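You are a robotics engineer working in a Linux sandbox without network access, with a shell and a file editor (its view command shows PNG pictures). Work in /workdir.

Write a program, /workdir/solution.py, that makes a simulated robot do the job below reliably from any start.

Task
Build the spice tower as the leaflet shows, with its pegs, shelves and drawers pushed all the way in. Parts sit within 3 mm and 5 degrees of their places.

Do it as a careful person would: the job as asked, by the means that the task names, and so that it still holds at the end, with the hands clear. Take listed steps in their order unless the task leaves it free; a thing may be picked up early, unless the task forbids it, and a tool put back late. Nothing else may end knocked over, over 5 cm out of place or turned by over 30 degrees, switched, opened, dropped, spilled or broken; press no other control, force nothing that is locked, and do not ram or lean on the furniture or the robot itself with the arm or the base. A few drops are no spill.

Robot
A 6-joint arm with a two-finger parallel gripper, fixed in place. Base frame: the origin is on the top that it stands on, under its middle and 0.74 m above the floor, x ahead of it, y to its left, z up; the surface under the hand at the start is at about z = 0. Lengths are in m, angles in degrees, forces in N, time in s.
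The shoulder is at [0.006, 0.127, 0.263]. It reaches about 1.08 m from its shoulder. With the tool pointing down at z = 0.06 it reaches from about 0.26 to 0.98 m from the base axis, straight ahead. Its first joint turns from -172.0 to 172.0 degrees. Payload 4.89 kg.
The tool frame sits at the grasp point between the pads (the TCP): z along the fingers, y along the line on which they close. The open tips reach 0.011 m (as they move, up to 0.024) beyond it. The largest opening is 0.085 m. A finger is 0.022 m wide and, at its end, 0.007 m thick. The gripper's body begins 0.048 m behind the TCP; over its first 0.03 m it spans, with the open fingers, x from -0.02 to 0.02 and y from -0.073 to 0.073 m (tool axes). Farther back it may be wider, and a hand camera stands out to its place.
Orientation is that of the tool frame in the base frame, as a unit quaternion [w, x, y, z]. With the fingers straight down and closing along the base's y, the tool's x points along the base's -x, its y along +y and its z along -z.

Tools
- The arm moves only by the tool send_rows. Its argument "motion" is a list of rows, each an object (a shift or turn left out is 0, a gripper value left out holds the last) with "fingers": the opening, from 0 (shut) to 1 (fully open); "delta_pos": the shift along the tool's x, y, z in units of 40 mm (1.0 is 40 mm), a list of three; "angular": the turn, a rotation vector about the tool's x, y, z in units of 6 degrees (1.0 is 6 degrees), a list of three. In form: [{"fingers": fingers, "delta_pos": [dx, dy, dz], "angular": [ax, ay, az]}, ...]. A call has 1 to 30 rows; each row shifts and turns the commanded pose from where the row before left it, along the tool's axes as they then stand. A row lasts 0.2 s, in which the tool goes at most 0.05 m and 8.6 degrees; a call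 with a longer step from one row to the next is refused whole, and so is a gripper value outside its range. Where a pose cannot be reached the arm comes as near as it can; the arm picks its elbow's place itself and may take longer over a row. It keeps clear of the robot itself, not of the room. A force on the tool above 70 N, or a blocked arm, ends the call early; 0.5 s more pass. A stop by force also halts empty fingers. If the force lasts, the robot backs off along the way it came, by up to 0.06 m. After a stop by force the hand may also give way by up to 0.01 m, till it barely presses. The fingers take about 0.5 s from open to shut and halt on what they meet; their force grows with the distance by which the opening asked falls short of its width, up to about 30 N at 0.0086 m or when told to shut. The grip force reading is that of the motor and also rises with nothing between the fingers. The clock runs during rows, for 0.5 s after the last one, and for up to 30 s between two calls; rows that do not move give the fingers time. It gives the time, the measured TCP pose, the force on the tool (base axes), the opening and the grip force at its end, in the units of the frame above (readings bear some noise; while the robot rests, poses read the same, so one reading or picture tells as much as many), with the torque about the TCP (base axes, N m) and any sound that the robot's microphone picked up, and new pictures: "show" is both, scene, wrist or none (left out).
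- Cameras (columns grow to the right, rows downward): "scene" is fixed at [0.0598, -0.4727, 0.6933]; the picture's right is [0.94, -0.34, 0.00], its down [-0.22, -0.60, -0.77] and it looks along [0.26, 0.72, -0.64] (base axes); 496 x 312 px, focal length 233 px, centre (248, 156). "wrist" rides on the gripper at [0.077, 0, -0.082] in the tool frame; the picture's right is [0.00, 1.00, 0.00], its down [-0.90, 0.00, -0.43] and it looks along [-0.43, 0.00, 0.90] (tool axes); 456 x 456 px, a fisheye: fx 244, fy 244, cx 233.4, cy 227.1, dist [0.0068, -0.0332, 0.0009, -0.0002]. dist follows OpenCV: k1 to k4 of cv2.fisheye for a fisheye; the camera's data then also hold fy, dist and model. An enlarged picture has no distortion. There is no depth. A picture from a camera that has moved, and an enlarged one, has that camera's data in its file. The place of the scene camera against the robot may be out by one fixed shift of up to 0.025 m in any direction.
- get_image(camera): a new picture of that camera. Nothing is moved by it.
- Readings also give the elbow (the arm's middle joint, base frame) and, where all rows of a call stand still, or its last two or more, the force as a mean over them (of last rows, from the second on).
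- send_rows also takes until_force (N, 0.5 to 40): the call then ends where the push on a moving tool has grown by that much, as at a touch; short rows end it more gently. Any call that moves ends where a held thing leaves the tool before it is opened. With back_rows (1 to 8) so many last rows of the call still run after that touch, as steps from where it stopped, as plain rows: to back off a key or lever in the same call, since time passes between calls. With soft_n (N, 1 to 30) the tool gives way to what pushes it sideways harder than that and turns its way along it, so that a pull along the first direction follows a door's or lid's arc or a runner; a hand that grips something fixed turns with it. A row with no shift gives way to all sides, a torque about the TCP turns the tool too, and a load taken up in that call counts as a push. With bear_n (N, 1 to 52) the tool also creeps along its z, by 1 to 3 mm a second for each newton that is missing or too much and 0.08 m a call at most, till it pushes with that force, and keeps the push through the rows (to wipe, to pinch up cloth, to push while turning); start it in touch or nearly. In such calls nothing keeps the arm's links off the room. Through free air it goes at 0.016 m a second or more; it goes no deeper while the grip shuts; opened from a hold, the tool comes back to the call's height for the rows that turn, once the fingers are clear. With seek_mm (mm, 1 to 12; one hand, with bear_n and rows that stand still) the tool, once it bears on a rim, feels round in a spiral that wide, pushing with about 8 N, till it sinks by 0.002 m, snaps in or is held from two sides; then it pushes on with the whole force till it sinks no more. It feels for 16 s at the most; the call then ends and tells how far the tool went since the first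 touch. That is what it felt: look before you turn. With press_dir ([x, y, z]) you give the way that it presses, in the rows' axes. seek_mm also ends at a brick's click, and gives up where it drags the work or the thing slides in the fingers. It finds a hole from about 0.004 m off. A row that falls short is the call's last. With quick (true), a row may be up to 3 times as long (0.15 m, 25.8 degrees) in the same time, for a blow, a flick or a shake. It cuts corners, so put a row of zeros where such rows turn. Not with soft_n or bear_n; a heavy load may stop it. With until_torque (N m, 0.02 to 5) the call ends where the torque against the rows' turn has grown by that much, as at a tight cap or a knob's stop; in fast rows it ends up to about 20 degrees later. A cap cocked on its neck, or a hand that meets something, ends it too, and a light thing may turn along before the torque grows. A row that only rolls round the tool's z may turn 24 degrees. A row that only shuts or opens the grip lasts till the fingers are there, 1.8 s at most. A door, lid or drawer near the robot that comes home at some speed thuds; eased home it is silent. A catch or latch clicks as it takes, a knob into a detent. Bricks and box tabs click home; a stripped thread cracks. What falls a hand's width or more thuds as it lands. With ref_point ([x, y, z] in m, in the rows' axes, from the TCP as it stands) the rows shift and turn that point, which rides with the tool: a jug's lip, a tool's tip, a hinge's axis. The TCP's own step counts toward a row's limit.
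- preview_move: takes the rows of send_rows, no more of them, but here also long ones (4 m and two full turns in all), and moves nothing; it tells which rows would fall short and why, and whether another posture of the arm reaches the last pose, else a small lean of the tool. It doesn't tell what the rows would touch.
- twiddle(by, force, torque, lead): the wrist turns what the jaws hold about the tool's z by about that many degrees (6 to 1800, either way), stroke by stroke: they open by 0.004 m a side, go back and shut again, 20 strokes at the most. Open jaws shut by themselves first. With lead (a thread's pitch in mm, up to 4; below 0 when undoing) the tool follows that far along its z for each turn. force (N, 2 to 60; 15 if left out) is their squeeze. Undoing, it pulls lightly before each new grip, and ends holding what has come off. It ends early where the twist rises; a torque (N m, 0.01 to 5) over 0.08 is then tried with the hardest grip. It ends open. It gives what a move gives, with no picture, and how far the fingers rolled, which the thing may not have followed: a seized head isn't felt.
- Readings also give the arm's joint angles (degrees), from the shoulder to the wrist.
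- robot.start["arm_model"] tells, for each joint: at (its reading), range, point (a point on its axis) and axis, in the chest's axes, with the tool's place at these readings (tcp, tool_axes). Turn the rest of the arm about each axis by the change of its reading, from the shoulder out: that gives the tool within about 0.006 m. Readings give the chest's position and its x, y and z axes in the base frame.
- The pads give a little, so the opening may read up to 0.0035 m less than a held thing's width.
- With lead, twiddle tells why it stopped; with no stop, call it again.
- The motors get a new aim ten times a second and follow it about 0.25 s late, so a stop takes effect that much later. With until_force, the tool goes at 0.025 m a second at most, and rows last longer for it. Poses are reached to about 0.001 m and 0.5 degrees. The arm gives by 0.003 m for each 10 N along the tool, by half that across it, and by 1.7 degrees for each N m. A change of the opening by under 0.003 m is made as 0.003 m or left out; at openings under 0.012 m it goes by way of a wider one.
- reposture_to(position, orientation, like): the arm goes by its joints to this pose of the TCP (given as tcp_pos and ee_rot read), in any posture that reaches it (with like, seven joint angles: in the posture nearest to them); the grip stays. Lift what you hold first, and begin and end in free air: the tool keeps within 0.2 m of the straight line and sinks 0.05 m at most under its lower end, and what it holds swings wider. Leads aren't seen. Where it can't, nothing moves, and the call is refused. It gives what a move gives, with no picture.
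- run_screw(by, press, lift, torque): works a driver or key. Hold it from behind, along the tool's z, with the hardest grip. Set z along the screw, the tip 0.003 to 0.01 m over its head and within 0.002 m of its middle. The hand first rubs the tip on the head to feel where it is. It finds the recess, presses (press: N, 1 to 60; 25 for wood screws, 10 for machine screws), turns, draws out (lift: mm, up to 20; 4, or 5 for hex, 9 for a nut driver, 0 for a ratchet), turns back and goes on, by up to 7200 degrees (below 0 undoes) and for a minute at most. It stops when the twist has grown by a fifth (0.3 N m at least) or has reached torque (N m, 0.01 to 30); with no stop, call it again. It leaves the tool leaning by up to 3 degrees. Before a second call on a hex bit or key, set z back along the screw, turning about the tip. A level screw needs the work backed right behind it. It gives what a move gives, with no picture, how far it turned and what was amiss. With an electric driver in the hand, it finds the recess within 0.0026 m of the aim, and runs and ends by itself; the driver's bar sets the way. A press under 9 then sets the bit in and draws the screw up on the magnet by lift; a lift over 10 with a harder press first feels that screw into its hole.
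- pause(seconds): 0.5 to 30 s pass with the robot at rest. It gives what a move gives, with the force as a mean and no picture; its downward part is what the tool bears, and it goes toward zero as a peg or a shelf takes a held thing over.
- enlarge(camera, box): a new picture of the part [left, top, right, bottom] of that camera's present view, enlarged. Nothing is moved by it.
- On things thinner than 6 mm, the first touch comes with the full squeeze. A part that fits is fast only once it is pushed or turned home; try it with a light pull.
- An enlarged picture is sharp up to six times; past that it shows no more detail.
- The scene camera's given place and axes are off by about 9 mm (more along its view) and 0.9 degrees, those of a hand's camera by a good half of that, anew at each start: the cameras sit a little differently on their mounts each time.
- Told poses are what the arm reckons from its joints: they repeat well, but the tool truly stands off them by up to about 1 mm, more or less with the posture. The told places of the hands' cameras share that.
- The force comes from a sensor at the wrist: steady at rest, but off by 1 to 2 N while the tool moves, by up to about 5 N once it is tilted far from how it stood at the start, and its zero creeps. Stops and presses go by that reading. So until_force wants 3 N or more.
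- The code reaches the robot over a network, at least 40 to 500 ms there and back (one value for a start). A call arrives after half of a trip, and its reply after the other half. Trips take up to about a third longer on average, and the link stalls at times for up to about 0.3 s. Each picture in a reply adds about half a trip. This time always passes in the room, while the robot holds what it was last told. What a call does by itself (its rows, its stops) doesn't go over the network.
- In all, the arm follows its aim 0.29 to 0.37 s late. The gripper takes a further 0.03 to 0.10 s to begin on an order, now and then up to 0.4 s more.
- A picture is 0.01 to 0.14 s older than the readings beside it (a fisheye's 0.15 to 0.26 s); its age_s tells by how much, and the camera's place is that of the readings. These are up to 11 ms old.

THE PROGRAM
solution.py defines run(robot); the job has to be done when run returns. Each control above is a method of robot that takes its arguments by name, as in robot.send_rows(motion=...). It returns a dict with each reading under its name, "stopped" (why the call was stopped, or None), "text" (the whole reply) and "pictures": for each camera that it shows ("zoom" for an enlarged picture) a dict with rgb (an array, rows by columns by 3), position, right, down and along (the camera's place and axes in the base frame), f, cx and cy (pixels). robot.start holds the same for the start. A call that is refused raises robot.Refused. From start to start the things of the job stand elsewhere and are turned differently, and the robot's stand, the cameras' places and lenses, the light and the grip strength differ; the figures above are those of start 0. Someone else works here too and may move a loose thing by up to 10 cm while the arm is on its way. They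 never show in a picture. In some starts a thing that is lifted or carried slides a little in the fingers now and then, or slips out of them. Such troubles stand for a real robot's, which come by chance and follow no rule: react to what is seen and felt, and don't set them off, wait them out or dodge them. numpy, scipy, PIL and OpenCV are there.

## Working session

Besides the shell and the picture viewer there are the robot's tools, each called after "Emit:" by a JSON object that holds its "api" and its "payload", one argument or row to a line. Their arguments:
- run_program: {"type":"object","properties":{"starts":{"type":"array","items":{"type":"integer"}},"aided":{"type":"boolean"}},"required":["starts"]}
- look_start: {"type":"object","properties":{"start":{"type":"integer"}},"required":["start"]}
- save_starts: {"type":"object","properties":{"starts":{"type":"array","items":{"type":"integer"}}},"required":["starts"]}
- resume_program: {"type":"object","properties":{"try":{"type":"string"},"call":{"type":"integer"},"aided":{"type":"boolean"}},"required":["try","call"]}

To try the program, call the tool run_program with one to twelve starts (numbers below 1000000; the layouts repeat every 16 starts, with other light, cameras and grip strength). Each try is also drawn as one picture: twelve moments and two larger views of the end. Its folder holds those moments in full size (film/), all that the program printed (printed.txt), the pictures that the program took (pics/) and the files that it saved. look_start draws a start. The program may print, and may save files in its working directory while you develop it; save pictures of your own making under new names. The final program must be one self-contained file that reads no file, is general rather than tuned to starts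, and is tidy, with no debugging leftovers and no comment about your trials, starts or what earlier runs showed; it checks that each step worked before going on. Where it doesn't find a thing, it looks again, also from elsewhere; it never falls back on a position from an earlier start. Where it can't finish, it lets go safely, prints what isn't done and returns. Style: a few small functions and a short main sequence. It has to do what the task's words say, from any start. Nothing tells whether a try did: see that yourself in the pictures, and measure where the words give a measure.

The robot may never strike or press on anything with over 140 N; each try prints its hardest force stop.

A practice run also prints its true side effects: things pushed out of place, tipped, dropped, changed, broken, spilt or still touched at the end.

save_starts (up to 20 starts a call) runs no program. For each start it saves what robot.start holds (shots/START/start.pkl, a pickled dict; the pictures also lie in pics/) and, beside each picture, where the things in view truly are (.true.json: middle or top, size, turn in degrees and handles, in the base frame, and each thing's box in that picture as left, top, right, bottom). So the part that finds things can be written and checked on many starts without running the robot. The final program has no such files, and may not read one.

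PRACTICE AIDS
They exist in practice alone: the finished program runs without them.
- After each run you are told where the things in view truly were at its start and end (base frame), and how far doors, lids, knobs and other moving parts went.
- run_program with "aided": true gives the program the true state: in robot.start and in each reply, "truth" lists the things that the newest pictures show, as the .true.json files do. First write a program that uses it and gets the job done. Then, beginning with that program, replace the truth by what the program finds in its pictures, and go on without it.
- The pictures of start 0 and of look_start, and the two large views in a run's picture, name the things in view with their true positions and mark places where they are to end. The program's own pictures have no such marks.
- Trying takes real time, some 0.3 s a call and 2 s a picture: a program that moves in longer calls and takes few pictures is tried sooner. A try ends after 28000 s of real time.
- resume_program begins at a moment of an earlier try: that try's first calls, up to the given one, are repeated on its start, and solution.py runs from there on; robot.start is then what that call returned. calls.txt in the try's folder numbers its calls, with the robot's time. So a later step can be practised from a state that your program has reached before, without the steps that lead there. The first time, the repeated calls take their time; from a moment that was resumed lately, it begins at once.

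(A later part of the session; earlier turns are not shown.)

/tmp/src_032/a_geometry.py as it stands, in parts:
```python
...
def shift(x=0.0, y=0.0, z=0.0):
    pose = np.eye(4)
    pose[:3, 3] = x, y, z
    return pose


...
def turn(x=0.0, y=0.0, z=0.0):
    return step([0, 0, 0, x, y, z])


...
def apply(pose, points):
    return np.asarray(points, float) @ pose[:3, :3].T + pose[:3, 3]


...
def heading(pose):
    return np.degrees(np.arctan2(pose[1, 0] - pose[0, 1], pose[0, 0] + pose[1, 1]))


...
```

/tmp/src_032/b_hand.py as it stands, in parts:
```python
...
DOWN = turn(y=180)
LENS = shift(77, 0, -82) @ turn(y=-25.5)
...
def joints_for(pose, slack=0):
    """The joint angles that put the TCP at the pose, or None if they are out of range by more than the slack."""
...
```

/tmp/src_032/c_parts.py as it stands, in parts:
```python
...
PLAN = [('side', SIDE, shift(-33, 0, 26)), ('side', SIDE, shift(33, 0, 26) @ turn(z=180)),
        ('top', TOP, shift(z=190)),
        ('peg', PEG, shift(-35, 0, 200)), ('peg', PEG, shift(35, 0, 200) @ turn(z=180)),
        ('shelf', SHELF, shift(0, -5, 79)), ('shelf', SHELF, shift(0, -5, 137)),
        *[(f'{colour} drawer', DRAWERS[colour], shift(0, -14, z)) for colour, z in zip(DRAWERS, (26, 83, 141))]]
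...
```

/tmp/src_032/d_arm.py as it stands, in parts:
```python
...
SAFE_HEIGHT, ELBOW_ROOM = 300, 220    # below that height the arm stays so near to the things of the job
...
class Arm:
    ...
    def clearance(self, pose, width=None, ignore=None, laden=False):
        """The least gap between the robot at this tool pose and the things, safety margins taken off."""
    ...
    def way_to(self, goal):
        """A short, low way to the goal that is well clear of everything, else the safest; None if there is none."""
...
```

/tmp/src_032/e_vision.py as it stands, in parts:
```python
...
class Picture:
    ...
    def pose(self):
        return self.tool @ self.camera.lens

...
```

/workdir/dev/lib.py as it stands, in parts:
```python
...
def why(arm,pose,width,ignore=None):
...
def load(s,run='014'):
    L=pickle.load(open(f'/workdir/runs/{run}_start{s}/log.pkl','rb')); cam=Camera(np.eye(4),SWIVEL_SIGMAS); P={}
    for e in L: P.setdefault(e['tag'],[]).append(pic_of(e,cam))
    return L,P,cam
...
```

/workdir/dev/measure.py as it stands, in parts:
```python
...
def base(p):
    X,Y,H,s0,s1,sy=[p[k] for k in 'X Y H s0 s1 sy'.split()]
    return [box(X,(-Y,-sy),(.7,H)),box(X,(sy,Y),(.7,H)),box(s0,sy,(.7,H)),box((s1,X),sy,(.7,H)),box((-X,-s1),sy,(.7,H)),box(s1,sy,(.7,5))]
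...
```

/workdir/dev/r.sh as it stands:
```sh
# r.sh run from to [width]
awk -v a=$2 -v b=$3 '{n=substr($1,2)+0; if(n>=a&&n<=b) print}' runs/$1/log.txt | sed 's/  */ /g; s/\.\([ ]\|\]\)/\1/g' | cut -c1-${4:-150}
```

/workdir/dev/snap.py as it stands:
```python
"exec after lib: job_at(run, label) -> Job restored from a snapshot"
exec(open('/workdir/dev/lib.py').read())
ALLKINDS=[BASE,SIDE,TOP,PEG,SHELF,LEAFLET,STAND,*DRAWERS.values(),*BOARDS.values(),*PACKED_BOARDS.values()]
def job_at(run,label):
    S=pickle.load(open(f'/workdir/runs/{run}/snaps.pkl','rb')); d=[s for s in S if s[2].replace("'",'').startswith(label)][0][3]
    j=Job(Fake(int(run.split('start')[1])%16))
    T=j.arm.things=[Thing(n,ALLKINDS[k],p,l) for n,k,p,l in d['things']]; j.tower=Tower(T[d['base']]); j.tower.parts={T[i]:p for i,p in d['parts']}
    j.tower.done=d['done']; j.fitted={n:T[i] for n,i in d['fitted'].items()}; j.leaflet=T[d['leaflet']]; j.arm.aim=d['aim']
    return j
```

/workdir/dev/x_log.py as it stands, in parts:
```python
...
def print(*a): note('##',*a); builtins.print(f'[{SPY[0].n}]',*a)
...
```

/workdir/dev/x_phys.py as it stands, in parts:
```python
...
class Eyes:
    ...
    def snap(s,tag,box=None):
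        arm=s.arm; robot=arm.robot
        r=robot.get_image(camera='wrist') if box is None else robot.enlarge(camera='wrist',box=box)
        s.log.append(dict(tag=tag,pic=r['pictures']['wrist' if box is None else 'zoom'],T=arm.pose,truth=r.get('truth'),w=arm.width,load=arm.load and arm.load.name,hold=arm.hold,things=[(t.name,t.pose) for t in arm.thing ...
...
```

Emit:
{"api": "run_program", "payload": {
  "starts": [66,67,71,72,73,74,75,76,77,78,79,80],
  "aided": true
}}

```text
start 66: the program ran to its end; ended at 1532 s after 655 calls; force stops 0; side effects: none; picture: runs/032_start66/film.png
truly, at the start (base frame, m): spice tower base middle [0.467, -0.46, 0.013], turned 164.0 degrees; grooved side middle [0.21, -0.388, 0.051], turned 90.0 degrees; locking peg middle [0.355, -0.42, 0.013], turned -166.0 degrees; sliding shelf middle [0.689, -0.395, 0.024], turned -13.0 degrees; grooved side middle [0.21, -0.44, 0.051], turned 90.0 degrees; locking peg middle [0.305, -0.522, 0.017], turned 67.0 degrees; sliding shelf middle [0.796, -0.42, 0.024], turned -13.0 degrees; tower top middle [0.112, -0.543, 0.027], turned 136.0 degrees; green spice drawer middle [0.712, -0.54, 0.032], turned -13.0 degrees; yellow spice drawer middle [0.856, -0.585, 0.029], turned 25.0 degrees; blue spice drawer middle [0.627, -0.521, 0.032], turned -13.0 degrees; tower panel board middle [0.21, -0.48, 0.012], turned 0.0 degrees; spice tower leaflet middle [0.507, -0.184, 0.133], turned -6.0 degrees
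truly, at the end (base frame, m): spice tower base middle [0.469, -0.46, 0.013], turned -90.0 degrees; grooved side middle [0.469, -0.493, 0.118], turned -90.0 degrees; locking peg middle [0.469, -0.496, 0.209], turned -90.0 degrees; sliding shelf middle [0.464, -0.46, 0.079], turned -90.0 degrees; grooved side middle [0.469, -0.427, 0.118], turned 90.0 degrees; locking peg middle [0.469, -0.423, 0.209], turned 90.0 degrees; sliding shelf middle [0.464, -0.459, 0.137], turned -90.0 degrees; tower top middle [0.469, -0.46, 0.209], turned 90.0 degrees; green spice drawer middle [0.454, -0.459, 0.05], turned -90.0 degrees; yellow spice drawer middle [0.454, -0.46, 0.107], turned -90.0 degrees; blue spice drawer middle [0.454, -0.46, 0.165], turned -90.0 degrees; spice tower leaflet middle [0.507, -0.184, 0.133], turned -6.0 degrees
[212] Setback: the hand has no room to put the side in.
[242] Setback: the hand has no room to put the side in.
[654] The tower is built.

start 67: the program ran to its end; ended at 1365 s after 628 calls; force stops 0; side effects: none; picture: runs/032_start67/film.png
truly, at the start (base frame, m): spice tower base middle [0.457, -0.447, 0.013], turned 106.0 degrees; grooved side middle [0.21, -0.388, 0.051], turned 90.0 degrees; locking peg middle [0.351, -0.454, 0.007], turned -86.0 degrees; sliding shelf middle [0.666, -0.395, 0.024], turned -6.0 degrees; grooved side middle [0.21, -0.44, 0.051], turned 90.0 degrees; locking peg middle [0.321, -0.553, 0.017], turned -46.0 degrees; sliding shelf middle [0.775, -0.405, 0.024], turned -6.0 degrees; tower top middle [0.136, -0.585, 0.027], turned 29.0 degrees; green spice drawer middle [0.707, -0.535, 0.032], turned -6.0 degrees; yellow spice drawer middle [0.856, -0.589, 0.028],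 turned -29.0 degrees; blue spice drawer middle [0.62, -0.527, 0.032], turned -6.0 degrees; spice tower leaflet middle [0.465, -0.184, 0.133], turned 4.0 degrees
truly, at the end (base frame, m): spice tower base middle [0.457, -0.447, 0.013], turned 106.0 degrees; grooved side middle [0.448, -0.416, 0.118], turned 106.0 degrees; locking peg middle [0.447, -0.413, 0.209], turned 106.0 degrees; sliding shelf middle [0.462, -0.446, 0.079], turned 106.0 degrees; grooved side middle [0.466, -0.479, 0.118], turned -74.0 degrees; locking peg middle [0.467, -0.481, 0.209], turned -74.0 degrees; sliding shelf middle [0.462, -0.446, 0.137], turned 106.0 degrees; tower top middle [0.457, -0.447, 0.209], turned 106.0 degrees; green spice drawer middle [0.471, -0.443, 0.05], turned 106.0 degrees; yellow spice drawer middle [0.471, -0.443, 0.107], turned 106.0 degrees; blue spice drawer middle [0.471, -0.443, 0.165], turned 106.0 degrees; spice tower leaflet middle [0.463, -0.187, 0.133], turned 4.0 degrees
[135] Setback: the side slipped out of the fingers.
[423] Setback: the green drawer did not come up as it should.
[441] Setback: the green drawer did not come up as it should.
[627] The tower is built.

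start 71: the program ran to its end; ended at 1334 s after 656 calls; force stops 0; side effects: none; picture: runs/032_start71/film.png
truly, at the start (base frame, m): spice tower base middle [0.449, -0.404, 0.013], turned 167.0 degrees; grooved side middle [0.204, -0.374, 0.051], turned 86.0 degrees; locking peg middle [0.248, -0.488, 0.017], turned 16.0 degrees; sliding shelf middle [0.678, -0.382, 0.024], turned -8.0 degrees; grooved side middle [0.201, -0.426, 0.051], turned 86.0 degrees; locking peg middle [0.23, -0.568, 0.017], turned 77.0 degrees; sliding shelf middle [0.786, -0.398, 0.024], turned -8.0 degrees; tower top middle [0.136, -0.548, 0.027], turned 172.0 degrees; green spice drawer middle [0.712, -0.525, 0.032], turned -8.0 degrees; yellow spice drawer middle [0.801, -0.589, 0.032], turned 157.0 degrees; blue spice drawer middle [0.625, -0.512, 0.032], turned -8.0 degrees; spice tower leaflet middle [0.464, -0.184, 0.133], turned -8.0 degrees; tower panel board middle [0.199, -0.466, 0.012], turned -4.0 degrees
truly, at the end (base frame, m): spice tower base middle [0.46, -0.484, 0.013], turned -90.0 degrees; grooved side middle [0.461, -0.517, 0.118], turned -90.0 degrees; locking peg middle [0.461, -0.52, 0.209], turned -90.0 degrees; sliding shelf middle [0.456, -0.484, 0.137], turned -90.0 degrees; grooved side middle [0.461, -0.451, 0.118], turned 90.0 degrees; locking peg middle [0.46, -0.448, 0.209], turned 90.0 degrees; sliding shelf middle [0.456, -0.484, 0.079], turned -90.0 degrees; tower top middle [0.46, -0.484, 0.209], turned 90.0 degrees; green spice drawer middle [0.446, -0.484, 0.05], turned -90.0 degrees; yellow spice drawer middle [0.446, -0.484, 0.107], turned -90.0 degrees; blue spice drawer middle [0.446, -0.484, 0.165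], turned -90.0 degrees; spice tower leaflet middle [0.46, -0.184, 0.133], turned -8.0 degrees
[632] The tower is built.

start 72: the program ran to its end; ended at 1460 s after 666 calls; force stops 0; side effects: none; picture: runs/032_start72/film.png
truly, at the start (base frame, m): spice tower base middle [0.36, -0.477, 0.013], turned -173.0 degrees; grooved side middle [0.11, -0.388, 0.051], turned 90.0 degrees; locking peg middle [0.225, -0.534, 0.017], turned 107.0 degrees; sliding shelf middle [0.546, -0.376, 0.024], turned 2.0 degrees; grooved side middle [0.11, -0.44, 0.051], turned 90.0 degrees; locking peg middle [0.263, -0.483, 0.007], turned -162.0 degrees; sliding shelf middle [0.656, -0.372, 0.024], turned 2.0 degrees; tower top middle [0.06, -0.54, 0.027], turned 0.0 degrees; green spice drawer middle [0.607, -0.51, 0.032], turned 2.0 degrees; yellow spice drawer middle [0.744, -0.524, 0.03], turned -2.0 degrees; blue spice drawer middle [0.519, -0.513, 0.032], turned 2.0 degrees; spice tower leaflet middle [0.379, -0.171, 0.133], turned -6.0 degrees; tower drawer board middle [0.604, -0.447, 0.01], turned 2.0 degrees
truly, at the end (base frame, m): spice tower base middle [0.359, -0.483, 0.013], turned -86.0 degrees; grooved side middle [0.357, -0.45, 0.118], turned 94.0 degrees; locking peg middle [0.357, -0.447, 0.209], turned 94.0 degrees; grooved side middle [0.362, -0.516, 0.118], turned -86.0 degrees; locking peg middle [0.362, -0.519, 0.209], turned -86.0 degrees; sliding shelf middle [0.355, -0.483, 0.137], turned -86.0 degrees; tower top middle [0.36, -0.483, 0.209], turned 94.0 degrees; green spice drawer middle [0.345, -0.484, 0.05], turned -86.0 degrees; yellow spice drawer middle [0.345, -0.483, 0.107], turned -86.0 degrees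; blue spice drawer middle [0.345, -0.484, 0.165], turned -86.0 degrees; spice tower leaflet middle [0.377, -0.171, 0.133], turned -6.0 degrees
[531] Setback: the blue drawer slipped out of the fingers.
[642] The tower is built.

start 73: the program ran to its end; ended at 1367 s after 587 calls; force stops 0; side effects: none; picture: runs/032_start73/film.png
truly, at the start (base frame, m): spice tower base middle [0.386, -0.461, 0.013], turned 81.0 degrees; grooved side middle [0.388, -0.69, 0.051], turned 180.0 degrees; locking peg middle [0.509, -0.535, 0.007], turned -54.0 degrees; sliding shelf middle [0.384, -0.26, 0.024], turned 92.0 degrees; grooved side middle [0.44, -0.69, 0.051], turned 180.0 degrees; locking peg middle [0.515, -0.626, 0.017], turned -128.0 degrees; sliding shelf middle [0.38, -0.15, 0.024], turned 92.0 degrees; tower top middle [0.54, -0.74, 0.027], turned 90.0 degrees; green spice drawer middle [0.518, -0.2, 0.032], turned 92.0 degrees; yellow spice drawer middle [0.499, -0.017, 0.024], turned -88.0 degrees; blue spice drawer middle [0.521, -0.288, 0.032], turned 92.0 degrees; tower drawer board middle [0.455, -0.203, 0.01], turned 92.0 degrees
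truly, at the end (base frame, m): spice tower base middle [0.484, -0.446, 0.013], turned -6.0 degrees; grooved side middle [0.516, -0.449, 0.118], turned -6.0 degrees; locking peg middle [0.448, -0.441, 0.209], turned 174.0 degrees; sliding shelf middle [0.483, -0.45, 0.079], turned -6.0 degrees; grooved side middle [0.451, -0.442, 0.118], turned 174.0 degrees; locking peg middle [0.52, -0.449, 0.209], turned -6.0 degrees; sliding shelf middle [0.483, -0.45, 0.137], turned -6.0 degrees; tower top middle [0.484, -0.445, 0.209], turned 174.0 degrees; green spice drawer middle [0.482, -0.46, 0.05], turned -6.0 degrees; yellow spice drawer middle [0.483, -0.46, 0.107], turned -6.0 degrees; blue spice drawer middle [0.483, -0.46, 0.165], turned -6.0 degrees; spice tower leaflet middle [0.175, -0.486, 0.133], turned 84.0 degrees
[89] Setback: the base slipped out of the fingers.
[586] The tower is built.

start 74: the program ran to its end; ended at 1260 s after 527 calls; force stops 0; side effects: none; picture: runs/032_start74/film.png
truly, at the start (base frame, m): spice tower base middle [0.439, -0.489, 0.013], turned -24.0 degrees; grooved side middle [0.328, -0.743, 0.051], turned -178.0 degrees; locking peg middle [0.468, -0.61, 0.016], turned 93.0 degrees; sliding shelf middle [0.357, -0.295, 0.024], turned 90.0 degrees; grooved side middle [0.38, -0.741, 0.051], turned -178.0 degrees; locking peg middle [0.503, -0.66, 0.017], turned 92.0 degrees; sliding shelf middle [0.357, -0.185, 0.024], turned 90.0 degrees; tower top middle [0.479, -0.773, 0.027], turned 6.0 degrees; green spice drawer middle [0.493, -0.24, 0.032], turned 90.0 degrees; yellow spice drawer middle [0.545, -0.07, 0.028], turned 31.0 degrees; blue spice drawer middle [0.493, -0.328, 0.032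], turned 90.0 degrees; spice tower leaflet middle [0.134, -0.515, 0.133], turned 104.0 degrees
truly, at the end (base frame, m): spice tower base middle [0.405, -0.488, 0.013], turned -2.0 degrees; grooved side middle [0.438, -0.489, 0.118], turned -2.0 degrees; locking peg middle [0.441, -0.489, 0.209], turned -2.0 degrees; sliding shelf middle [0.405, -0.493, 0.079], turned -2.0 degrees; grooved side middle [0.372, -0.487, 0.118], turned 178.0 degrees; locking peg middle [0.369, -0.487, 0.209], turned 178.0 degrees; sliding shelf middle [0.405, -0.493, 0.137], turned -2.0 degrees; tower top middle [0.405, -0.488, 0.209], turned 178.0 degrees; green spice drawer middle [0.404, -0.503, 0.05], turned -1.0 degrees; yellow spice drawer middle [0.404, -0.503, 0.107], turned -2.0 degrees; blue spice drawer middle [0.405, -0.503, 0.165], turned -2.0 degrees; spice tower leaflet middle [0.134, -0.515, 0.133], turned 104.0 degrees
[526] The tower is built.

start 75: the program ran to its end; ended at 1363 s after 632 calls; force stops 0; side effects: none; picture: runs/032_start75/film.png
truly, at the start (base frame, m): spice tower base middle [0.374, -0.437, 0.013], turned -158.0 degrees; grooved side middle [0.103, -0.327, 0.051], turned 89.0 degrees; locking peg middle [0.214, -0.461, 0.017], turned -62.0 degrees; sliding shelf middle [0.587, -0.307, 0.024], turned -10.0 degrees; grooved side middle [0.103, -0.379, 0.051], turned 89.0 degrees; locking peg middle [0.143, -0.454, 0.017], turned -31.0 degrees; sliding shelf middle [0.695, -0.327, 0.024], turned -10.0 degrees; tower top middle [0.028, -0.49, 0.027], turned 32.0 degrees; green spice drawer middle [0.617, -0.451, 0.032], turned -10.0 degrees; yellow spice drawer middle [0.753, -0.483, 0.03], turned 96.0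 degrees; blue spice drawer middle [0.53, -0.435, 0.032], turned -10.0 degrees
truly, at the end (base frame, m): spice tower base middle [0.368, -0.463, 0.013], turned -87.0 degrees; grooved side middle [0.371, -0.496, 0.118], turned -87.0 degrees; locking peg middle [0.367, -0.427, 0.209], turned 93.0 degrees; sliding shelf middle [0.364, -0.463, 0.137], turned -87.0 degrees; grooved side middle [0.367, -0.43, 0.118], turned 93.0 degrees; locking peg middle [0.371, -0.5, 0.209], turned -87.0 degrees; sliding shelf middle [0.364, -0.463, 0.079], turned -87.0 degrees; tower top middle [0.368, -0.463, 0.209], turned 93.0 degrees; green spice drawer middle [0.354, -0.464, 0.05], turned -87.0 degrees; yellow spice drawer middle [0.354, -0.464, 0.107], turned -87.0 degrees; blue spice drawer middle [0.354, -0.464, 0.165], turned -87.0 degrees; spice tower leaflet middle [0.382, -0.126, 0.133], turned 2.0 degrees
[258] Setback: the peg is not where it was.
[606] The tower is built.

start 76: the program ran to its end; ended at 851 s after 347 calls; force stops 0; side effects: none; picture: runs/032_start76/film.png
truly, at the start (base frame, m): spice tower base middle [0.352, -0.356, 0.013], turned 44.0 degrees; grooved side middle [0.101, -0.335, 0.051], turned 92.0 degrees; locking peg middle [0.209, -0.446, 0.017], turned 87.0 degrees; sliding shelf middle [0.562, -0.319, 0.024], turned -7.0 degrees; grooved side middle [0.103, -0.387, 0.051], turned 92.0 degrees; locking peg middle [0.126, -0.511, 0.017], turned 116.0 degrees; sliding shelf middle [0.672, -0.331, 0.024], turned -7.0 degrees; tower top middle [0.032, -0.496, 0.027], turned -101.0 degrees; green spice drawer middle [0.601, -0.46, 0.032], turned -7.0 degrees; yellow spice drawer middle [0.765, -0.446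, 0.028], turned -31.0 degrees; blue spice drawer middle [0.514, -0.45, 0.032], turned -7.0 degrees; spice tower leaflet middle [0.391, -0.125, 0.133], turned -5.0 degrees; tower drawer board middle [0.608, -0.398, 0.01], turned -7.0 degrees; tower panel board middle [0.105, -0.427, 0.012], turned 2.0 degrees
truly, at the end (base frame, m): spice tower base middle [0.36, -0.472, 0.013], turned -87.0 degrees; grooved side middle [0.362, -0.505, 0.118], turned -87.0 degrees; locking peg middle [0.358, -0.436, 0.209], turned 93.0 degrees; sliding shelf middle [0.562, -0.319, 0.024], turned -7.0 degrees; grooved side middle [0.358, -0.439, 0.118], turned 93.0 degrees; locking peg middle [0.362, -0.508, 0.209], turned -87.0 degrees; sliding shelf middle [0.355, -0.472, 0.079], turned -87.0 degrees; tower top middle [0.36, -0.472, 0.209], turned -87.0 degrees; green spice drawer middle [0.601, -0.46, 0.032], turned -7.0 degrees; yellow spice drawer middle [0.765, -0.446, 0.028], turned -31.0 degrees; blue spice drawer middle [0.514, -0.45, 0.032], turned -7.0 degrees; spice tower leaflet middle [0.39, -0.127, 0.133], turned -5.0 degrees
[325] Setback: there is no view of the shelf.
[325] Setback: there is no view of the shelf.
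[325] Setback: there is no view of the shelf.
[325] Setback: there is no view of the shelf.
[325] Setback: there is no view of the shelf.
[325] Setback: there is no view of the shelf.
[325] Setback: there is no view of the shelf.
[325] Setback: there is no view of the shelf.
[325] Setback: there is no view of the shelf.
[325] Setback: there is no view of the shelf.
[325] Setback: there is no view of the shelf.
[325] Setback: there is no view of the shelf.
[325] Not done: shelf, shelf, green drawer, yellow drawer, blue drawer

start 77: the program ran to its end; ended at 1269 s after 588 calls; force stops 0; side effects: none; picture: runs/032_start77/film.png
truly, at the start (base frame, m): spice tower base middle [0.452, -0.362, 0.013], turned -118.0 degrees; grooved side middle [0.21, -0.338, 0.051], turned 90.0 degrees; locking peg middle [0.262, -0.469, 0.017], turned -59.0 degrees; sliding shelf middle [0.652, -0.329, 0.024], turned -3.0 degrees; grooved side middle [0.21, -0.39, 0.051], turned 90.0 degrees; locking peg middle [0.333, -0.502, 0.017], turned 111.0 degrees; sliding shelf middle [0.762, -0.336, 0.024], turned -3.0 degrees; tower top middle [0.13, -0.533, 0.027], turned -148.0 degrees; green spice drawer middle [0.699, -0.468, 0.032], turned -3.0 degrees; yellow spice drawer middle [0.852, -0.344, 0.029], turned 180.0 degrees; blue spice drawer middle [0.611, -0.463, 0.032], turned -3.0 degrees; spice tower leaflet middle [0.499, -0.134, 0.133], turned 0.0 degrees; tower panel board middle [0.21, -0.43, 0.012], turned 0.0 degrees
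truly, at the end (base frame, m): spice tower base middle [0.459, -0.437, 0.013], turned -87.0 degrees; grooved side middle [0.462, -0.47, 0.118], turned -87.0 degrees; locking peg middle [0.458, -0.402, 0.209], turned 93.0 degrees; grooved side middle [0.458, -0.404, 0.118], turned 93.0 degrees; locking peg middle [0.462, -0.473, 0.209], turned -87.0 degrees; sliding shelf middle [0.455, -0.437, 0.079], turned -87.0 degrees; tower top middle [0.459, -0.437, 0.209], turned 93.0 degrees; green spice drawer middle [0.445, -0.438, 0.05], turned -87.0 degrees; yellow spice drawer middle [0.445, -0.439, 0.107], turned -87.0 degrees; blue spice drawer middle [0.445, -0.439, 0.165], turned -87.0 degrees; spice tower leaflet middle [0.497, -0.135, 0.133], turned 0.0 degrees
[564] The tower is built.

start 78: the program ran to its end; ended at 1545 s after 686 calls; force stops 0; side effects: none; picture: runs/032_start78/film.png
truly, at the start (base frame, m): spice tower base middle [0.421, -0.412, 0.013], turned 63.0 degrees; grooved side middle [0.16, -0.388, 0.051], turned 90.0 degrees; locking peg middle [0.295, -0.57, 0.009], turned 79.0 degrees; sliding shelf middle [0.633, -0.377, 0.024], turned -6.0 degrees; grooved side middle [0.16, -0.44, 0.051], turned 90.0 degrees; locking peg middle [0.237, -0.565, 0.017], turned 0.0 degrees; sliding shelf middle [0.742, -0.389, 0.024], turned -6.0 degrees; tower top middle [0.064, -0.55, 0.027], turned 85.0 degrees; green spice drawer middle [0.673, -0.519, 0.032], turned -6.0 degrees; yellow spice drawer middle [0.785, -0.536, 0.032], turned -97.0 degrees; blue spice drawer middle [0.585, -0.509, 0.032], turned -6.0 degrees
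truly, at the end (base frame, m): spice tower base middle [0.427, -0.488, 0.013], turned -87.0 degrees; grooved side middle [0.43, -0.521, 0.118], turned -87.0 degrees; locking peg middle [0.426, -0.453, 0.209], turned 93.0 degrees; grooved side middle [0.426, -0.456, 0.118], turned 93.0 degrees; locking peg middle [0.43, -0.525, 0.209], turned -87.0 degrees; tower top middle [0.427, -0.489, 0.209], turned -87.0 degrees; blue spice drawer middle [0.413, -0.489, 0.165], turned -87.0 degrees; spice tower leaflet middle [0.421, -0.184, 0.133], turned -6.0 degrees
[662] The tower is built.

start 79: the program ran to its end; ended at 1224 s after 601 calls; force stops 0; side effects: none; picture: runs/032_start79/film.png
truly, at the start (base frame, m): spice tower base middle [0.462, -0.367, 0.013], turned -72.0 degrees; grooved side middle [0.215, -0.385, 0.051], turned 89.0 degrees; locking peg middle [0.29, -0.48, 0.017], turned 162.0 degrees; sliding shelf middle [0.637, -0.377, 0.024], turned 10.0 degrees; grooved side middle [0.214, -0.437, 0.051], turned 89.0 degrees; locking peg middle [0.322, -0.568, 0.017], turned 84.0 degrees; sliding shelf middle [0.745, -0.357, 0.024], turned 10.0 degrees; tower top middle [0.177, -0.551, 0.027], turned 178.0 degrees; green spice drawer middle [0.715, -0.501, 0.032], turned 10.0 degrees; yellow spice drawer middle [0.825, -0.494, 0.032], turned 111.0 degrees; blue spice drawer middle [0.628, -0.516, 0.032], turned 10.0 degrees; tower panel board middle [0.214, -0.477, 0.012], turned -1.0 degrees
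truly, at the end (base frame, m): spice tower base middle [0.462, -0.367, 0.013], turned -72.0 degrees; grooved side middle [0.472, -0.398, 0.118], turned -72.0 degrees; locking peg middle [0.473, -0.401, 0.209], turned -72.0 degrees; sliding shelf middle [0.457, -0.368, 0.079], turned -72.0 degrees; grooved side middle [0.452, -0.335, 0.118], turned 108.0 degrees; locking peg middle [0.451, -0.333, 0.209], turned 108.0 degrees; sliding shelf middle [0.457, -0.368, 0.137], turned -72.0 degrees; tower top middle [0.462, -0.367, 0.209], turned 108.0 degrees; green spice drawer middle [0.448, -0.371, 0.05], turned -72.0 degrees; yellow spice drawer middle [0.448, -0.371, 0.107], turned -72.0 degrees; blue spice drawer middle [0.448, -0.371, 0.165], turned -72.0 degrees; spice tower leaflet middle [0.46, -0.18, 0.133], turned 0.0 degrees
[600] The tower is built.

start 80: the program ran to its end; ended at 1416 s after 678 calls; force stops 0; side effects: none; picture: runs/032_start80/film.png
truly, at the start (base frame, m): spice tower base middle [0.617, 0.032, 0.013], turned -81.0 degrees; grooved side middle [0.437, -0.114, 0.051], turned 128.0 degrees; locking peg middle [0.616, -0.11, 0.007], turned -63.0 degrees; sliding shelf middle [0.754, 0.189, 0.024], turned 44.0 degrees; grooved side middle [0.469, -0.155, 0.051], turned 128.0 degrees; locking peg middle [0.546, -0.176, 0.017], turned -171.0 degrees; sliding shelf middle [0.834, 0.265, 0.024], turned 44.0 degrees; tower top middle [0.465, -0.281, 0.027], turned -28.0 degrees; green spice drawer middle [0.888, 0.128, 0.032], turned 44.0 degrees; yellow spice drawer middle [0.962, 0.284, 0.029], turned -72.0 degrees; blue spice drawer middle [0.824, 0.068, 0.032], turned 44.0 degrees; tower panel board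 middle [0.494, -0.187, 0.012], turned 38.0 degrees; spice tower leaflet middle [0.478, 0.22, 0.133], turned 54.0 degrees
truly, at the end (base frame, m): spice tower base middle [0.712, -0.048, 0.013], turned -45.0 degrees; grooved side middle [0.736, -0.071, 0.118], turned -45.0 degrees; locking peg middle [0.738, -0.074, 0.209], turned -45.0 degrees; sliding shelf middle [0.709, -0.051, 0.137], turned -45.0 degrees; grooved side middle [0.689, -0.025, 0.118], turned 135.0 degrees; locking peg middle [0.687, -0.022, 0.209], turned 134.0 degrees; sliding shelf middle [0.709, -0.051, 0.079], turned -45.0 degrees; tower top middle [0.713, -0.048, 0.209], turned -45.0 degrees; green spice drawer middle [0.702, -0.058, 0.05], turned -45.0 degrees; yellow spice drawer middle [0.702, -0.059, 0.107], turned -45.0 degrees; blue spice drawer middle [0.702, -0.059, 0.165], turned -45.0 degrees
[225] Setback: the side does not go in.
[677] The tower is built.
```

```bash
cd /workdir; dev/r.sh 032_start76 305 327 150 | head -30; echo; dev/r.sh 032_start66 195 275 150; echo; dev/r.sh 032_start80 195 260 170
```

```text
[310 p108 t769] ease 0.50 off [ 0.3 0.1 0 0 -0.2 -0 ] F [0.3 0.1 0.6] [0.5 0.4 0.9] [0.5 0.8 0.3] [0.5 0.2 1.1] [-0.2 0.5 1 ] [0.4 1.4 1 ] [1.5 0.3 0.
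[312 p108 t773] done w 80.40
[312 p108 t773] push_home
[315 p109 t777] tower [37.13, 37.13] [ 0 0.1 0.7 0.1 -0.1 0 ] err[-0.2 0.1 0.2] tilt 0.1/0
[323 p109 t797] ease 2.54 off [ 0.4 -0 -0.5 0.1 -0 0 ] F [-0.2 0 -0.4] [ 0.2 -0.1 -0.4] [ 0.5 -0.1 -0.2] [ 0 0.5 -0.8] [ 0.3 -0.4 -0.8] [-0.6 -0.3 0.2
[325 p109 t801] done w 26.00
[325 p109 t801] inspect shelf [] [ 0 0 0 -0 -0 0] err[42.9 1.9 0.3] tilt 0.1/2
[325 p109 t801] ## Setback: there is no view of the shelf.
[325 p109 t801] STEP 5 shelf cpu 160.91
[325 p109 t801] inspect shelf [] [ 0 0 0 -0 -0 0] err[42.9 1.9 0.3] tilt 0.1/2
[325 p109 t801] ## Setback: there is no view of the shelf.
[325 p109 t801] STEP 5 shelf cpu 161.04
[325 p109 t801] inspect shelf [] [ 0 0 0 -0 -0 0] err[42.9 1.9 0.3] tilt 0.1/2
[325 p109 t801] ## Setback: there is no view of the shelf.
[325 p109 t801] STEP 5 shelf cpu 161.23
[325 p109 t801] inspect shelf [] [ 0 0 0 -0 -0 0] err[42.9 1.9 0.3] tilt 0.1/2
[325 p109 t801] ## Setback: there is no view of the shelf.
[325 p109 t801] STEP 5 shelf cpu 161.42
[325 p109 t801] inspect shelf [] [ 0 0 0 -0 -0 0] err[42.9 1.9 0.3] tilt 0.1/2
[325 p109 t801] ## Setback: there is no view of the shelf.
[325 p109 t801] STEP 5 shelf cpu 161.59
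[325 p109 t801] inspect shelf [] [ 0 0 0 -0 -0 0] err[42.9 1.9 0.3] tilt 0.1/2
[325 p109 t801] ## Setback: there is no view of the shelf.
[325 p109 t801] STEP 5 shelf cpu 161.77
[325 p109 t801] inspect shelf [] [ 0 0 0 -0 -0 0] err[42.9 1.9 0.3] tilt 0.1/2
[325 p109 t801] ## Setback: there is no view of the shelf.
[325 p109 t801] STEP 5 shelf cpu 161.94
[325 p109 t801] inspect shelf [] [ 0 0 0 -0 -0 0] err[42.9 1.9 0.3] tilt 0.1/2
[325 p109 t801] ## Setback: there is no view of the shelf.
[325 p109 t801] STEP 5 shelf cpu 162.13

[195 p82 t564] tower [47.43, 47.43] [ 0.3 0.6 0.3 -0.1 -0 -0.1] err[ 0.3 0.3 -0.3] tilt 0.0/0
[195 p82 t564] tower [44.44, 44.44] [-1.2 -0.4 -0.2 -0 0.1 0.2] err[-0.1 1.4 -0.5] tilt 0.1/0
[195 p82 t564] inspect side [44.5, 44.5] [-0.2 -0.2 -0.7 0.2 0 -0.1] err[ 0.3 1.5 -1.6] tilt 0.2/0
[195 p82 t564] STEP 1 side cpu 175.58
[195 p82 t564] take side 6
[198 p83 t572] confirm side [39.27] [ 0.3 0.5 -0 0.1 -0.1 -0 ] err[ 0.1 0.2 -0.6] tilt 90.0/90
[200 p83 t578] ease -0.06 off [-0.1 -0.1 0 0.1 0.1 0 ] F [-0.2 -0.4 -0.2]
[201 p84 t578] confirm side [45.33] [ 0.1 0.2 -0.2 0 -0 -0.1] err[-0.1 0.2 -0.7] tilt 89.9/90
[204 p85 t581] hold [48.3, 47.3, 48.28, 48.31, 48.3] [ 0.1 0.1 0.1 -0.1 -0.2 0.1] err[ 0.1 -0.2 -0.5] tilt 89.9/90
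[204 p85 t581] insert
[207 p86 t593] tower [35.47, 35.47] [ 1.6 -1.1 -0 0 -0.2 -0.3] err[-1.2 -0.1 -0.5] tilt 0.1/0
[208 p87 t593] hold [48.29, 48.29, 48.28, 48.28, 48.28] [ 0.3 0.1 0.1 -0.3 -0.2 0.1] err[-0.2 0.2 -0 ] tilt 0.6/1
[210 p88 t597] hold [49.29, 49.28, 49.28, 49.28, 49.28] [ 0.3 0.2 0.1 -0.3 -0.2 -0 ] err[-0.6 -0.6 0.1] tilt 0.2/0
[211 p89 t597] tower [38.46, 38.46] [-0.4 -0.3 -0 -0.1 0.1 -0.2] err[-1.4 0.2 -0.5] tilt 0.1/0
[212 p89 t601] done w 12.10
[212 p89 t601] ## Setback: the hand has no room to put the side in.
[212 p89 t601] lay_down
[215 p90 t615] hold [50.28, 49.28, 50.28, 50.28, 49.28] [ 0.3 0.2 0.1 -0.3 -0.3 -0 ] err[-0.2 0.5 -0.8] tilt 89.9/90
[219 p90 t624] ease 0.97 off [ 0.2 0 -0.5 0.1 0.1 -0 ] F [ 0.6 -0.2 0.1] [-0 0 0.1] [ 2.8 0.5 -3.4]
[221 p90 t628] done w 22.00
[221 p90 t628] STEP 1 side cpu 182.29
[225 p92 t636] spot side True [0.48] [ 210 -388 50] err[ 0.3 0.7 -0.1] tilt 89.9/90
[225 p92 t636] take side 6
[228 p93 t648] confirm side [36.39] [-0.5 0.2 -0.4 0 0.1 0.2] err[-0.1 1.1 -0.3] tilt 89.9/90
[230 p93 t654] ease -0.47 off [-0.1 -0.2 0.3 0.1 -0 -0.1] F [ 0.7 -1 -0.1]
[231 p94 t654] confirm side [45.32] [ 0.6 0.2 0.2 -0 -0.2 -0 ] err[ 0.1 0.8 -0.5] tilt 89.9/90
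[234 p95 t657] hold [46.37, 48.29, 47.4, 47.28, 48.4] [-0 0.2 -0.1 -0.3 0.1 0 ] err[-0.1 0.7 -0.6] tilt 89.8/90
[234 p95 t657] insert
[237 p96 t670] tower [38.46, 38.46] [ 0.3 0.4 -0 0.1 -0.1 0 ] err[-1 -0 -0.5] tilt 0.1/0
[238 p97 t670] hold [48.28, 49.28, 49.28, 49.28, 49.28] [-0.1 0.2 -0.2 -0.4 0.2 -0 ] err[-0.4 0.1 -0 ] tilt 0.4/1
[240 p98 t674] hold [49.28, 49.28, 49.28, 49.28, 51.28] [-0.1 0.2 -0.2 -0.4 0.2 -0 ] err[ 0.1 -0.5 0.2] tilt 0.2/0
[241 p99 t674] tower [37.46, 37.46] [-0.3 -0.6 0.3 -0.1 0 0 ] err[-1.5 0.2 -0.3] tilt 0.1/0
[242 p99 t678] done w 12.10
[242 p99 t678] ## Setback: the hand has no room to put the side in.
[242 p99 t678] lay_down
[245 p100 t690] hold [47.28, 47.28, 47.28, 47.28, 47.28] [-0.1 0.2 -0.2 -0.4 0 -0 ] err[-0.5 0.4 -1 ] tilt 89.6/90
[248 p100 t697] stop stopped in row 3: the force on the tool changed by as much a None
[248 p100 t697] ease 3.26 off [ 0 0 -0 0 0 -0] F [ 0.6 -1.3 0.8] [ 0.7 -0.7 2.9]
[250 p100 t700] done w 22.00
[250 p100 t700] STEP 1 side cpu 194.89
[254 p102 t709] spot side True [0.49] [ 211 -389 53] err[ 0.9 0.2 -0 ] tilt 89.7/90
[254 p102 t709] take side 2
[257 p103 t721] confirm side [49.28] [ 0.1 -0 -0.6 -0.1 -0.1 -0.1] err[ 0.3 0.2 -0.2] tilt 89.8/90
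[259 p103 t727] ease -0.07 off [-0 -0.4 0 -0.1 -0 -0 ] F [-0.2 1.1 -1.4]
[260 p104 t727] confirm side [50.3] [ 0 0.2 -0.3 0.1 0 0.1] err[-0 0.1 -0.3] tilt 89.8/90
[263 p105 t731] hold [39.38, 42.25, 42.38, 42.24, 41.24] [-0 0.3 0.3 0.1 0 0 ] err[ 0.4 -0 -0.7] tilt 89.6/90
[263 p105 t731] insert
[266 p106 t743] tower [37.51, 37.51] [ 0.4 0.1 -0.2 0.1 -0 0.1] err[-1.5 -0.1 -0.5] tilt 0.1/0
[267 p107 t743] hold [49.25, 49.26, 50.25, 49.26, 50.26] [-0 0.2 0.3 -0.1 0.3 0 ] err[ 0 -0.4 -0.5] tilt 0.1/0
[269 p108 t746] hold [47.25, 47.25, 47.25, 47.25, 47.25] [-0 0.2 0.3 -0.2 0.3 -0.1] err[ 0.1 -0.4 -0.4] tilt 0.1/0
[270 p109 t746] tower [31.45, 31.45] [-0.4 0.2 0.2 -0 0 -0.1] err[-1.3 0.3 -0.3] tilt 0.1/0

[197 p75 t498] stop stopped in row 4: the force on the tool changed by as much a None
[197 p75 t498] ease 14.12 off [-0 0 0 0 -0 0] F [ 0.6 -0.9 -0.8] [-2.1 -0.6 -4.1] [-1.2 -0.4 -1.9]
[199 p76 t500] hold [51.2, 51.2, 51.2, 51.31, 51.2] [ 0.2 0.2 0.5 -0.4 0 -0.1] err[ 0.2 -0.5 -1.9] tilt 0.3/0
[200 p77 t500] tower [37.46, 37.46] [-0.2 0 -0 0 -0 0 ] err[-1.2 -1.7 -1.3] tilt 0.3/0
[203 p77 t506] ease 16.14 off [-0 -0 0 -0 0 0] F [-0.3 0.8 -1.4] [-5.9 -0.1 -6.5]
[205 p78 t508] hold [52.2, 51.24, 51.22, 51.22, 51.22] [ 0.2 0.3 0.5 -0.2 -0.1 -0.1] err[-0.5 -0.5 -1 ] tilt 0.2/0
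[206 p79 t508] tower [34.45, 34.45] [-0 -0.3 -0.1 -0 -0 0 ] err[-1.4 -1.9 -1.3] tilt 0.3/0
[210 p79 t517] ease 14.00 off [ 0 0 -0 -0 -0 0] F [ 0.5 -0.1 0.3] [-2.8 -0.3 -2.6] [-7.4 -0.4 -8.9]
[212 p80 t519] hold [51.3, 52.21, 51.34, 51.31, 52.2] [ 0.2 0.3 0.6 -0.7 -0.2 -0.3] err[-0.3 -0.5 -1.4] tilt 0.4/0
[213 p81 t519] tower [32.46, 38.46] [ 0.1 0.4 -0.1 0 0 -0.4] err[ 0 -0.7 -1.5] tilt 0.2/0
[217 p81 t527] stop stopped in row 3: the force on the tool changed by as much a None
[217 p81 t527] ease 14.52 off [ 0 0 -0 0 -0 0] F [-0.2 -0 -0.2] [-3.8 -0.4 -5.1] [-1.3 0.6 -0.9]
[219 p82 t529] hold [51.23, 51.22, 52.2, 52.21, 51.34] [ 0.1 0.2 0.6 -0.6 -0.1 -0.3] err[-0.7 -0.7 -1.9] tilt 0.1/0
[220 p83 t529] tower [36.46, 37.46] [-0.2 0.1 0.3 -0 0 -0.1] err[-0.1 -0.6 -1.1] tilt 0.2/0
[224 p83 t537] stop stopped in row 4: the force on the tool changed by as much a None
[224 p83 t537] ease 16.44 off [-0 0 0 -0 -0 -0] F [-0.7 -0.4 -1.7] [-4.8 -1 -6.1] [-0.8 -0.1 -2.1]
[225 p83 t540] done w 12.00
[225 p83 t540] ## Setback: the side does not go in.
[225 p83 t540] lay_down
[228 p84 t552] hold [51.25, 49.34, 53.21, 51.25, 53.22] [ 0.1 0.4 0.6 -0.4 -0.4 -0.2] err[-1.7 1 -1.2] tilt 89.7/90
[232 p84 t560] ease 0.52 off [ 0.2 0.1 -0.2 0.1 0 0.1] F [ 0.3 -0.3 0.6] [ 0.8 -0.3 0.2] [ 0.4 -0.3 -0 ]
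[234 p84 t563] done w 22.40
[234 p84 t563] STEP 1 side cpu 141.41
[238 p86 t571] spot side True [0.49] [ 436 -113 50] err[-0.3 0.1 -0.3] tilt 89.9/90
[238 p86 t571] take side 0
[241 p87 t584] confirm side [51.28] [-0.1 0.3 -0.4 0 -0.1 -0 ] err[-0.8 0 -0.5] tilt 89.9/90
[243 p87 t589] ease 0.28 off [-0 -0.1 -0.2 0.1 0 0.2] F [ 0.2 -0.2 -0.8]
[244 p88 t589] confirm side [47.23] [-0.2 0.4 -0.1 0.1 -0 -0 ] err[-1 0.2 -0.7] tilt 89.7/90
[247 p89 t593] hold [52.22, 52.22, 48.34, 51.25, 53.2] [ 0.1 0.2 0.2 0 -0.3 0 ] err[-0.7 0.2 -0.8] tilt 89.5/90
[247 p89 t593] insert
[250 p90 t604] tower [35.49, 36.49] [ 0.2 -0.2 -0.2 0 -0 -0 ] err[-0.1 -0.9 -1.4] tilt 0.3/0
[251 p91 t604] hold [49.22, 48.29, 49.24, 49.34, 49.34] [ 0.1 0.2 0.3 -0.1 -0.1 0.1] err[ 0.2 0.1 -0.9] tilt 0.1/0
[253 p92 t607] hold [51.21, 51.23, 51.23, 51.22, 51.24] [ 0.1 0.2 0.4 -0.2 -0.2 0.1] err[ 0.2 -0.3 -1.1] tilt 0.4/1
[254 p93 t607] tower [38.46, 38.46] [-0.2 1.9 0.2 0.1 0.1 0 ] err[ 1.1 0.5 -1.2] tilt 0.1/0
[258 p93 t615] stop stopped in row 3: the force on the tool changed by as much a None
[258 p93 t615] ease 13.73 off [ 0 -0 0 -0 -0 -0] F [ 0.1 -0.1 -0.3] [-2.9 -0.2 -2.8] [0.1 0.2 0.4]
[260 p94 t617] hold [50.25, 50.24, 51.28, 50.29, 51.28] [ 0.1 0.2 0.5 -0.4 -0.6 -0 ] err[ 0.2 -0.4 -1.1] tilt 0.5/0
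```

```bash
cd /workdir && dev/r.sh 032_start80 180 197 190; dev/r.sh 032_start80 258 285 190; grep -h "ease 1[3-7]\.\|ease 3[0-9]\." runs/028_*/log.txt runs/031_*/log.txt runs/032_*/log.txt -c | tr '\n' ' '; cat > /tmp/t.py <<'EOF'
exec(open('/workdir/dev/snap.py').read())
np.set_printoptions(precision=0)
L=pickle.load(open('/workdir/runs/032_start76/log.pkl','rb')); e=L[109]
j=job_at('032_start76','fit_part[5]'); arm=j.arm
for t,(n,p,lo) in zip(arm.things,e['things']): t.pose=p
arm.aim=e['aim']; arm.reply=dict(arm.reply,grip_width=.026)
print(joints_for(arm.aim,9),arm.clearance(arm.aim),why(arm,arm.aim,26))
tw=j.tower; place=PLAN[5][2]; th=min((t for t in arm.things if t.name=='shelf'),key=lambda t:norm(t.middle-tw.base.middle)); th.pose=tw.base.pose@place
print(arm.clearance(arm.aim)); target=apply(th.pose,(0,-50,0))
for slant in (55,45,65,35):
  for yaw in heading(tw.base.pose)+90+np.arange(-40,41,20):
    out=[]
    for d in (270,350,430):
        lens = shift(*target) @ turn(z=yaw) @ turn(y=-slant) @ DOWN @ shift(z=-d) @ turn(y=-12); tool=lens@inv(LENS)
        out.append('ik' if joints_for(tool) is None else (round(arm.clearance(tool)),arm.clearance(tool)>15 and bool(arm.way_to(tool))))
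    print(slant,round(yaw),out)
H=SAFE_HEIGHT; T=arm.things
for t in T:
    arm.things=[t]; SAFE_HEIGHT=-1e4; g=arm.clearance(arm.aim)
    if g<30: print(t.name,g)
EOF
python3 /tmp/t.py
```

```text
[180 p69 t467] confirm side [52.28] [-0.2 0.3 0.3 0 -0 -0.1] err[-0.4 0.5 -0.4] tilt 90.1/90
[182 p69 t472] ease -0.06 off [-0.3 -0.1 0 -0.2 -0 0.1] F [-0.5 0.1 -0.3]
[183 p70 t472] confirm side [49.22] [-0.1 0.5 -0.1 0.2 -0 -0.1] err[-0.6 0.5 -0.7] tilt 89.9/90
[186 p71 t475] hold [50.21, 50.22, 51.21, 51.21, 51.21] [ 0.2 0.3 0.2 0.2 -0.2 0.1] err[-0.7 0.6 -0.6] tilt 89.8/90
[186 p71 t475] insert
[189 p72 t487] tower [38.49, 37.49] [ 2 0.7 -0.7 0 -0.2 -0.4] err[ 0.5 -1.1 -1.4] tilt 0.2/0
[190 p73 t487] hold [52.21, 52.21, 51.34, 52.22, 52.23] [ 0.3 0.3 0.4 0 -0.1 0.1] err[ 0.1 -0.6 -1.2] tilt 0.3/0
[192 p74 t490] hold [50.27, 51.22, 51.31, 51.2, 51.22] [ 0.3 0.3 0.4 -0.3 -0.1 -0.1] err[-0.1 -0.6 -0.9] tilt 0.4/0
[193 p75 t490] tower [35.46, 31.46] [-0.5 -1.7 0.1 -0.2 -0 -0.1] err[-1 -1.9 -1.2] tilt 0.3/0
[197 p75 t498] stop stopped in row 4: the force on the tool changed by as much a None
[197 p75 t498] ease 14.12 off [-0 0 0 0 -0 0] F [ 0.6 -0.9 -0.8] [-2.1 -0.6 -4.1] [-1.2 -0.4 -1.9]
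[258 p93 t615] stop stopped in row 3: the force on the tool changed by as much a None
[258 p93 t615] ease 13.73 off [ 0 -0 0 -0 -0 -0] F [ 0.1 -0.1 -0.3] [-2.9 -0.2 -2.8] [0.1 0.2 0.4]
[260 p94 t617] hold [50.25, 50.24, 51.28, 50.29, 51.28] [ 0.1 0.2 0.5 -0.4 -0.6 -0 ] err[ 0.2 -0.4 -1.1] tilt 0.5/0
[261 p95 t617] tower [34.46, 33.46] [-0.2 -1.9 -0 -0.2 -0.1 0.1] err[-0.4 -0.6 -1.2] tilt 0.2/0
[267 p95 t629] ease 0.47 off [-0.2 -0.4 -0.2 -0.1 -0 0.1] F [ 0 -0.6 -1 ] [-0.3 -1 0.7] [-0.4 -0.2 -0.1] [-0.3 -0.2 0.4] [-2.4 0.4 -1.6]
[269 p95 t633] done w 22.40
[273 p97 t641] tower [34.4, 34.4] [-1.1 0.7 -0.2 0.1 0.3 -0.3] err[-0.7 0.6 -1.5] tilt 0.1/0
[273 p97 t641] tower [28.41, 28.41] [ 1.1 0.6 0.6 -0.1 -0.2 0.1] err[ 0.5 0.3 -0.9] tilt 0.1/0
[273 p97 t641] inspect side [48.45, 48.45] [-0 0.3 -0.4 0.2 0 -0.1] err[-0.3 -0 -1.7] tilt 0.4/0
[273 p97 t641] STEP 2 top cpu 152.22
[273 p97 t641] take top 0
[276 p98 t647] confirm top [34.57] [ 0.4 0.5 -0.6 -0.1 -0.1 -0.4] err[ 0.1 0.6 -0.5] tilt 0.4/0
[278 p98 t652] ease 0.11 off [ 0.2 -0.4 -0.1 -0.1 0 0.1] F [0.1 0.8 0.7]
[279 p99 t652] confirm top [34.53] [ 0.3 0 -0.7 -0.2 -0.3 0.3] err[ 0.4 0.6 -1.2] tilt 0.6/0
[282 p100 t656] hold [29.47, 31.48, 31.48, 31.48, 32.48] [-0 0.1 0.5 0.4 -0.9 -0.3] err[-0.8 0.5 -1.2] tilt 1.0/0
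[282 p100 t656] insert
[284 p101 t661] tower [39.11, 39.11] [-0.2 -0.8 0.7 0.1 0.1 -0.1] err[-0.2 -0.2 -0.2] tilt 0.0/0
[285 p102 t661] hold [35.48, 37.48, 36.48, 36.48, 37.47] [-0 0.2 0.8 0.5 -0.9 -0.4] err[-0.1 0.1 -1.5] tilt 0.2/1
0 0 1 0 0 2 0 0 0 0 0 0 0 0 0 0 1 4 0 0 0 0 0 0 0 0 0 0 0 0 0 0 0 0 0 6 Traceback (most recent call last):
  File "/tmp/t.py", line 4, in <module>
    j=job_at('032_start76','fit_part[5]'); arm=j.arm
  File "<string>", line 5, in job_at
IndexError: list index out of range
```

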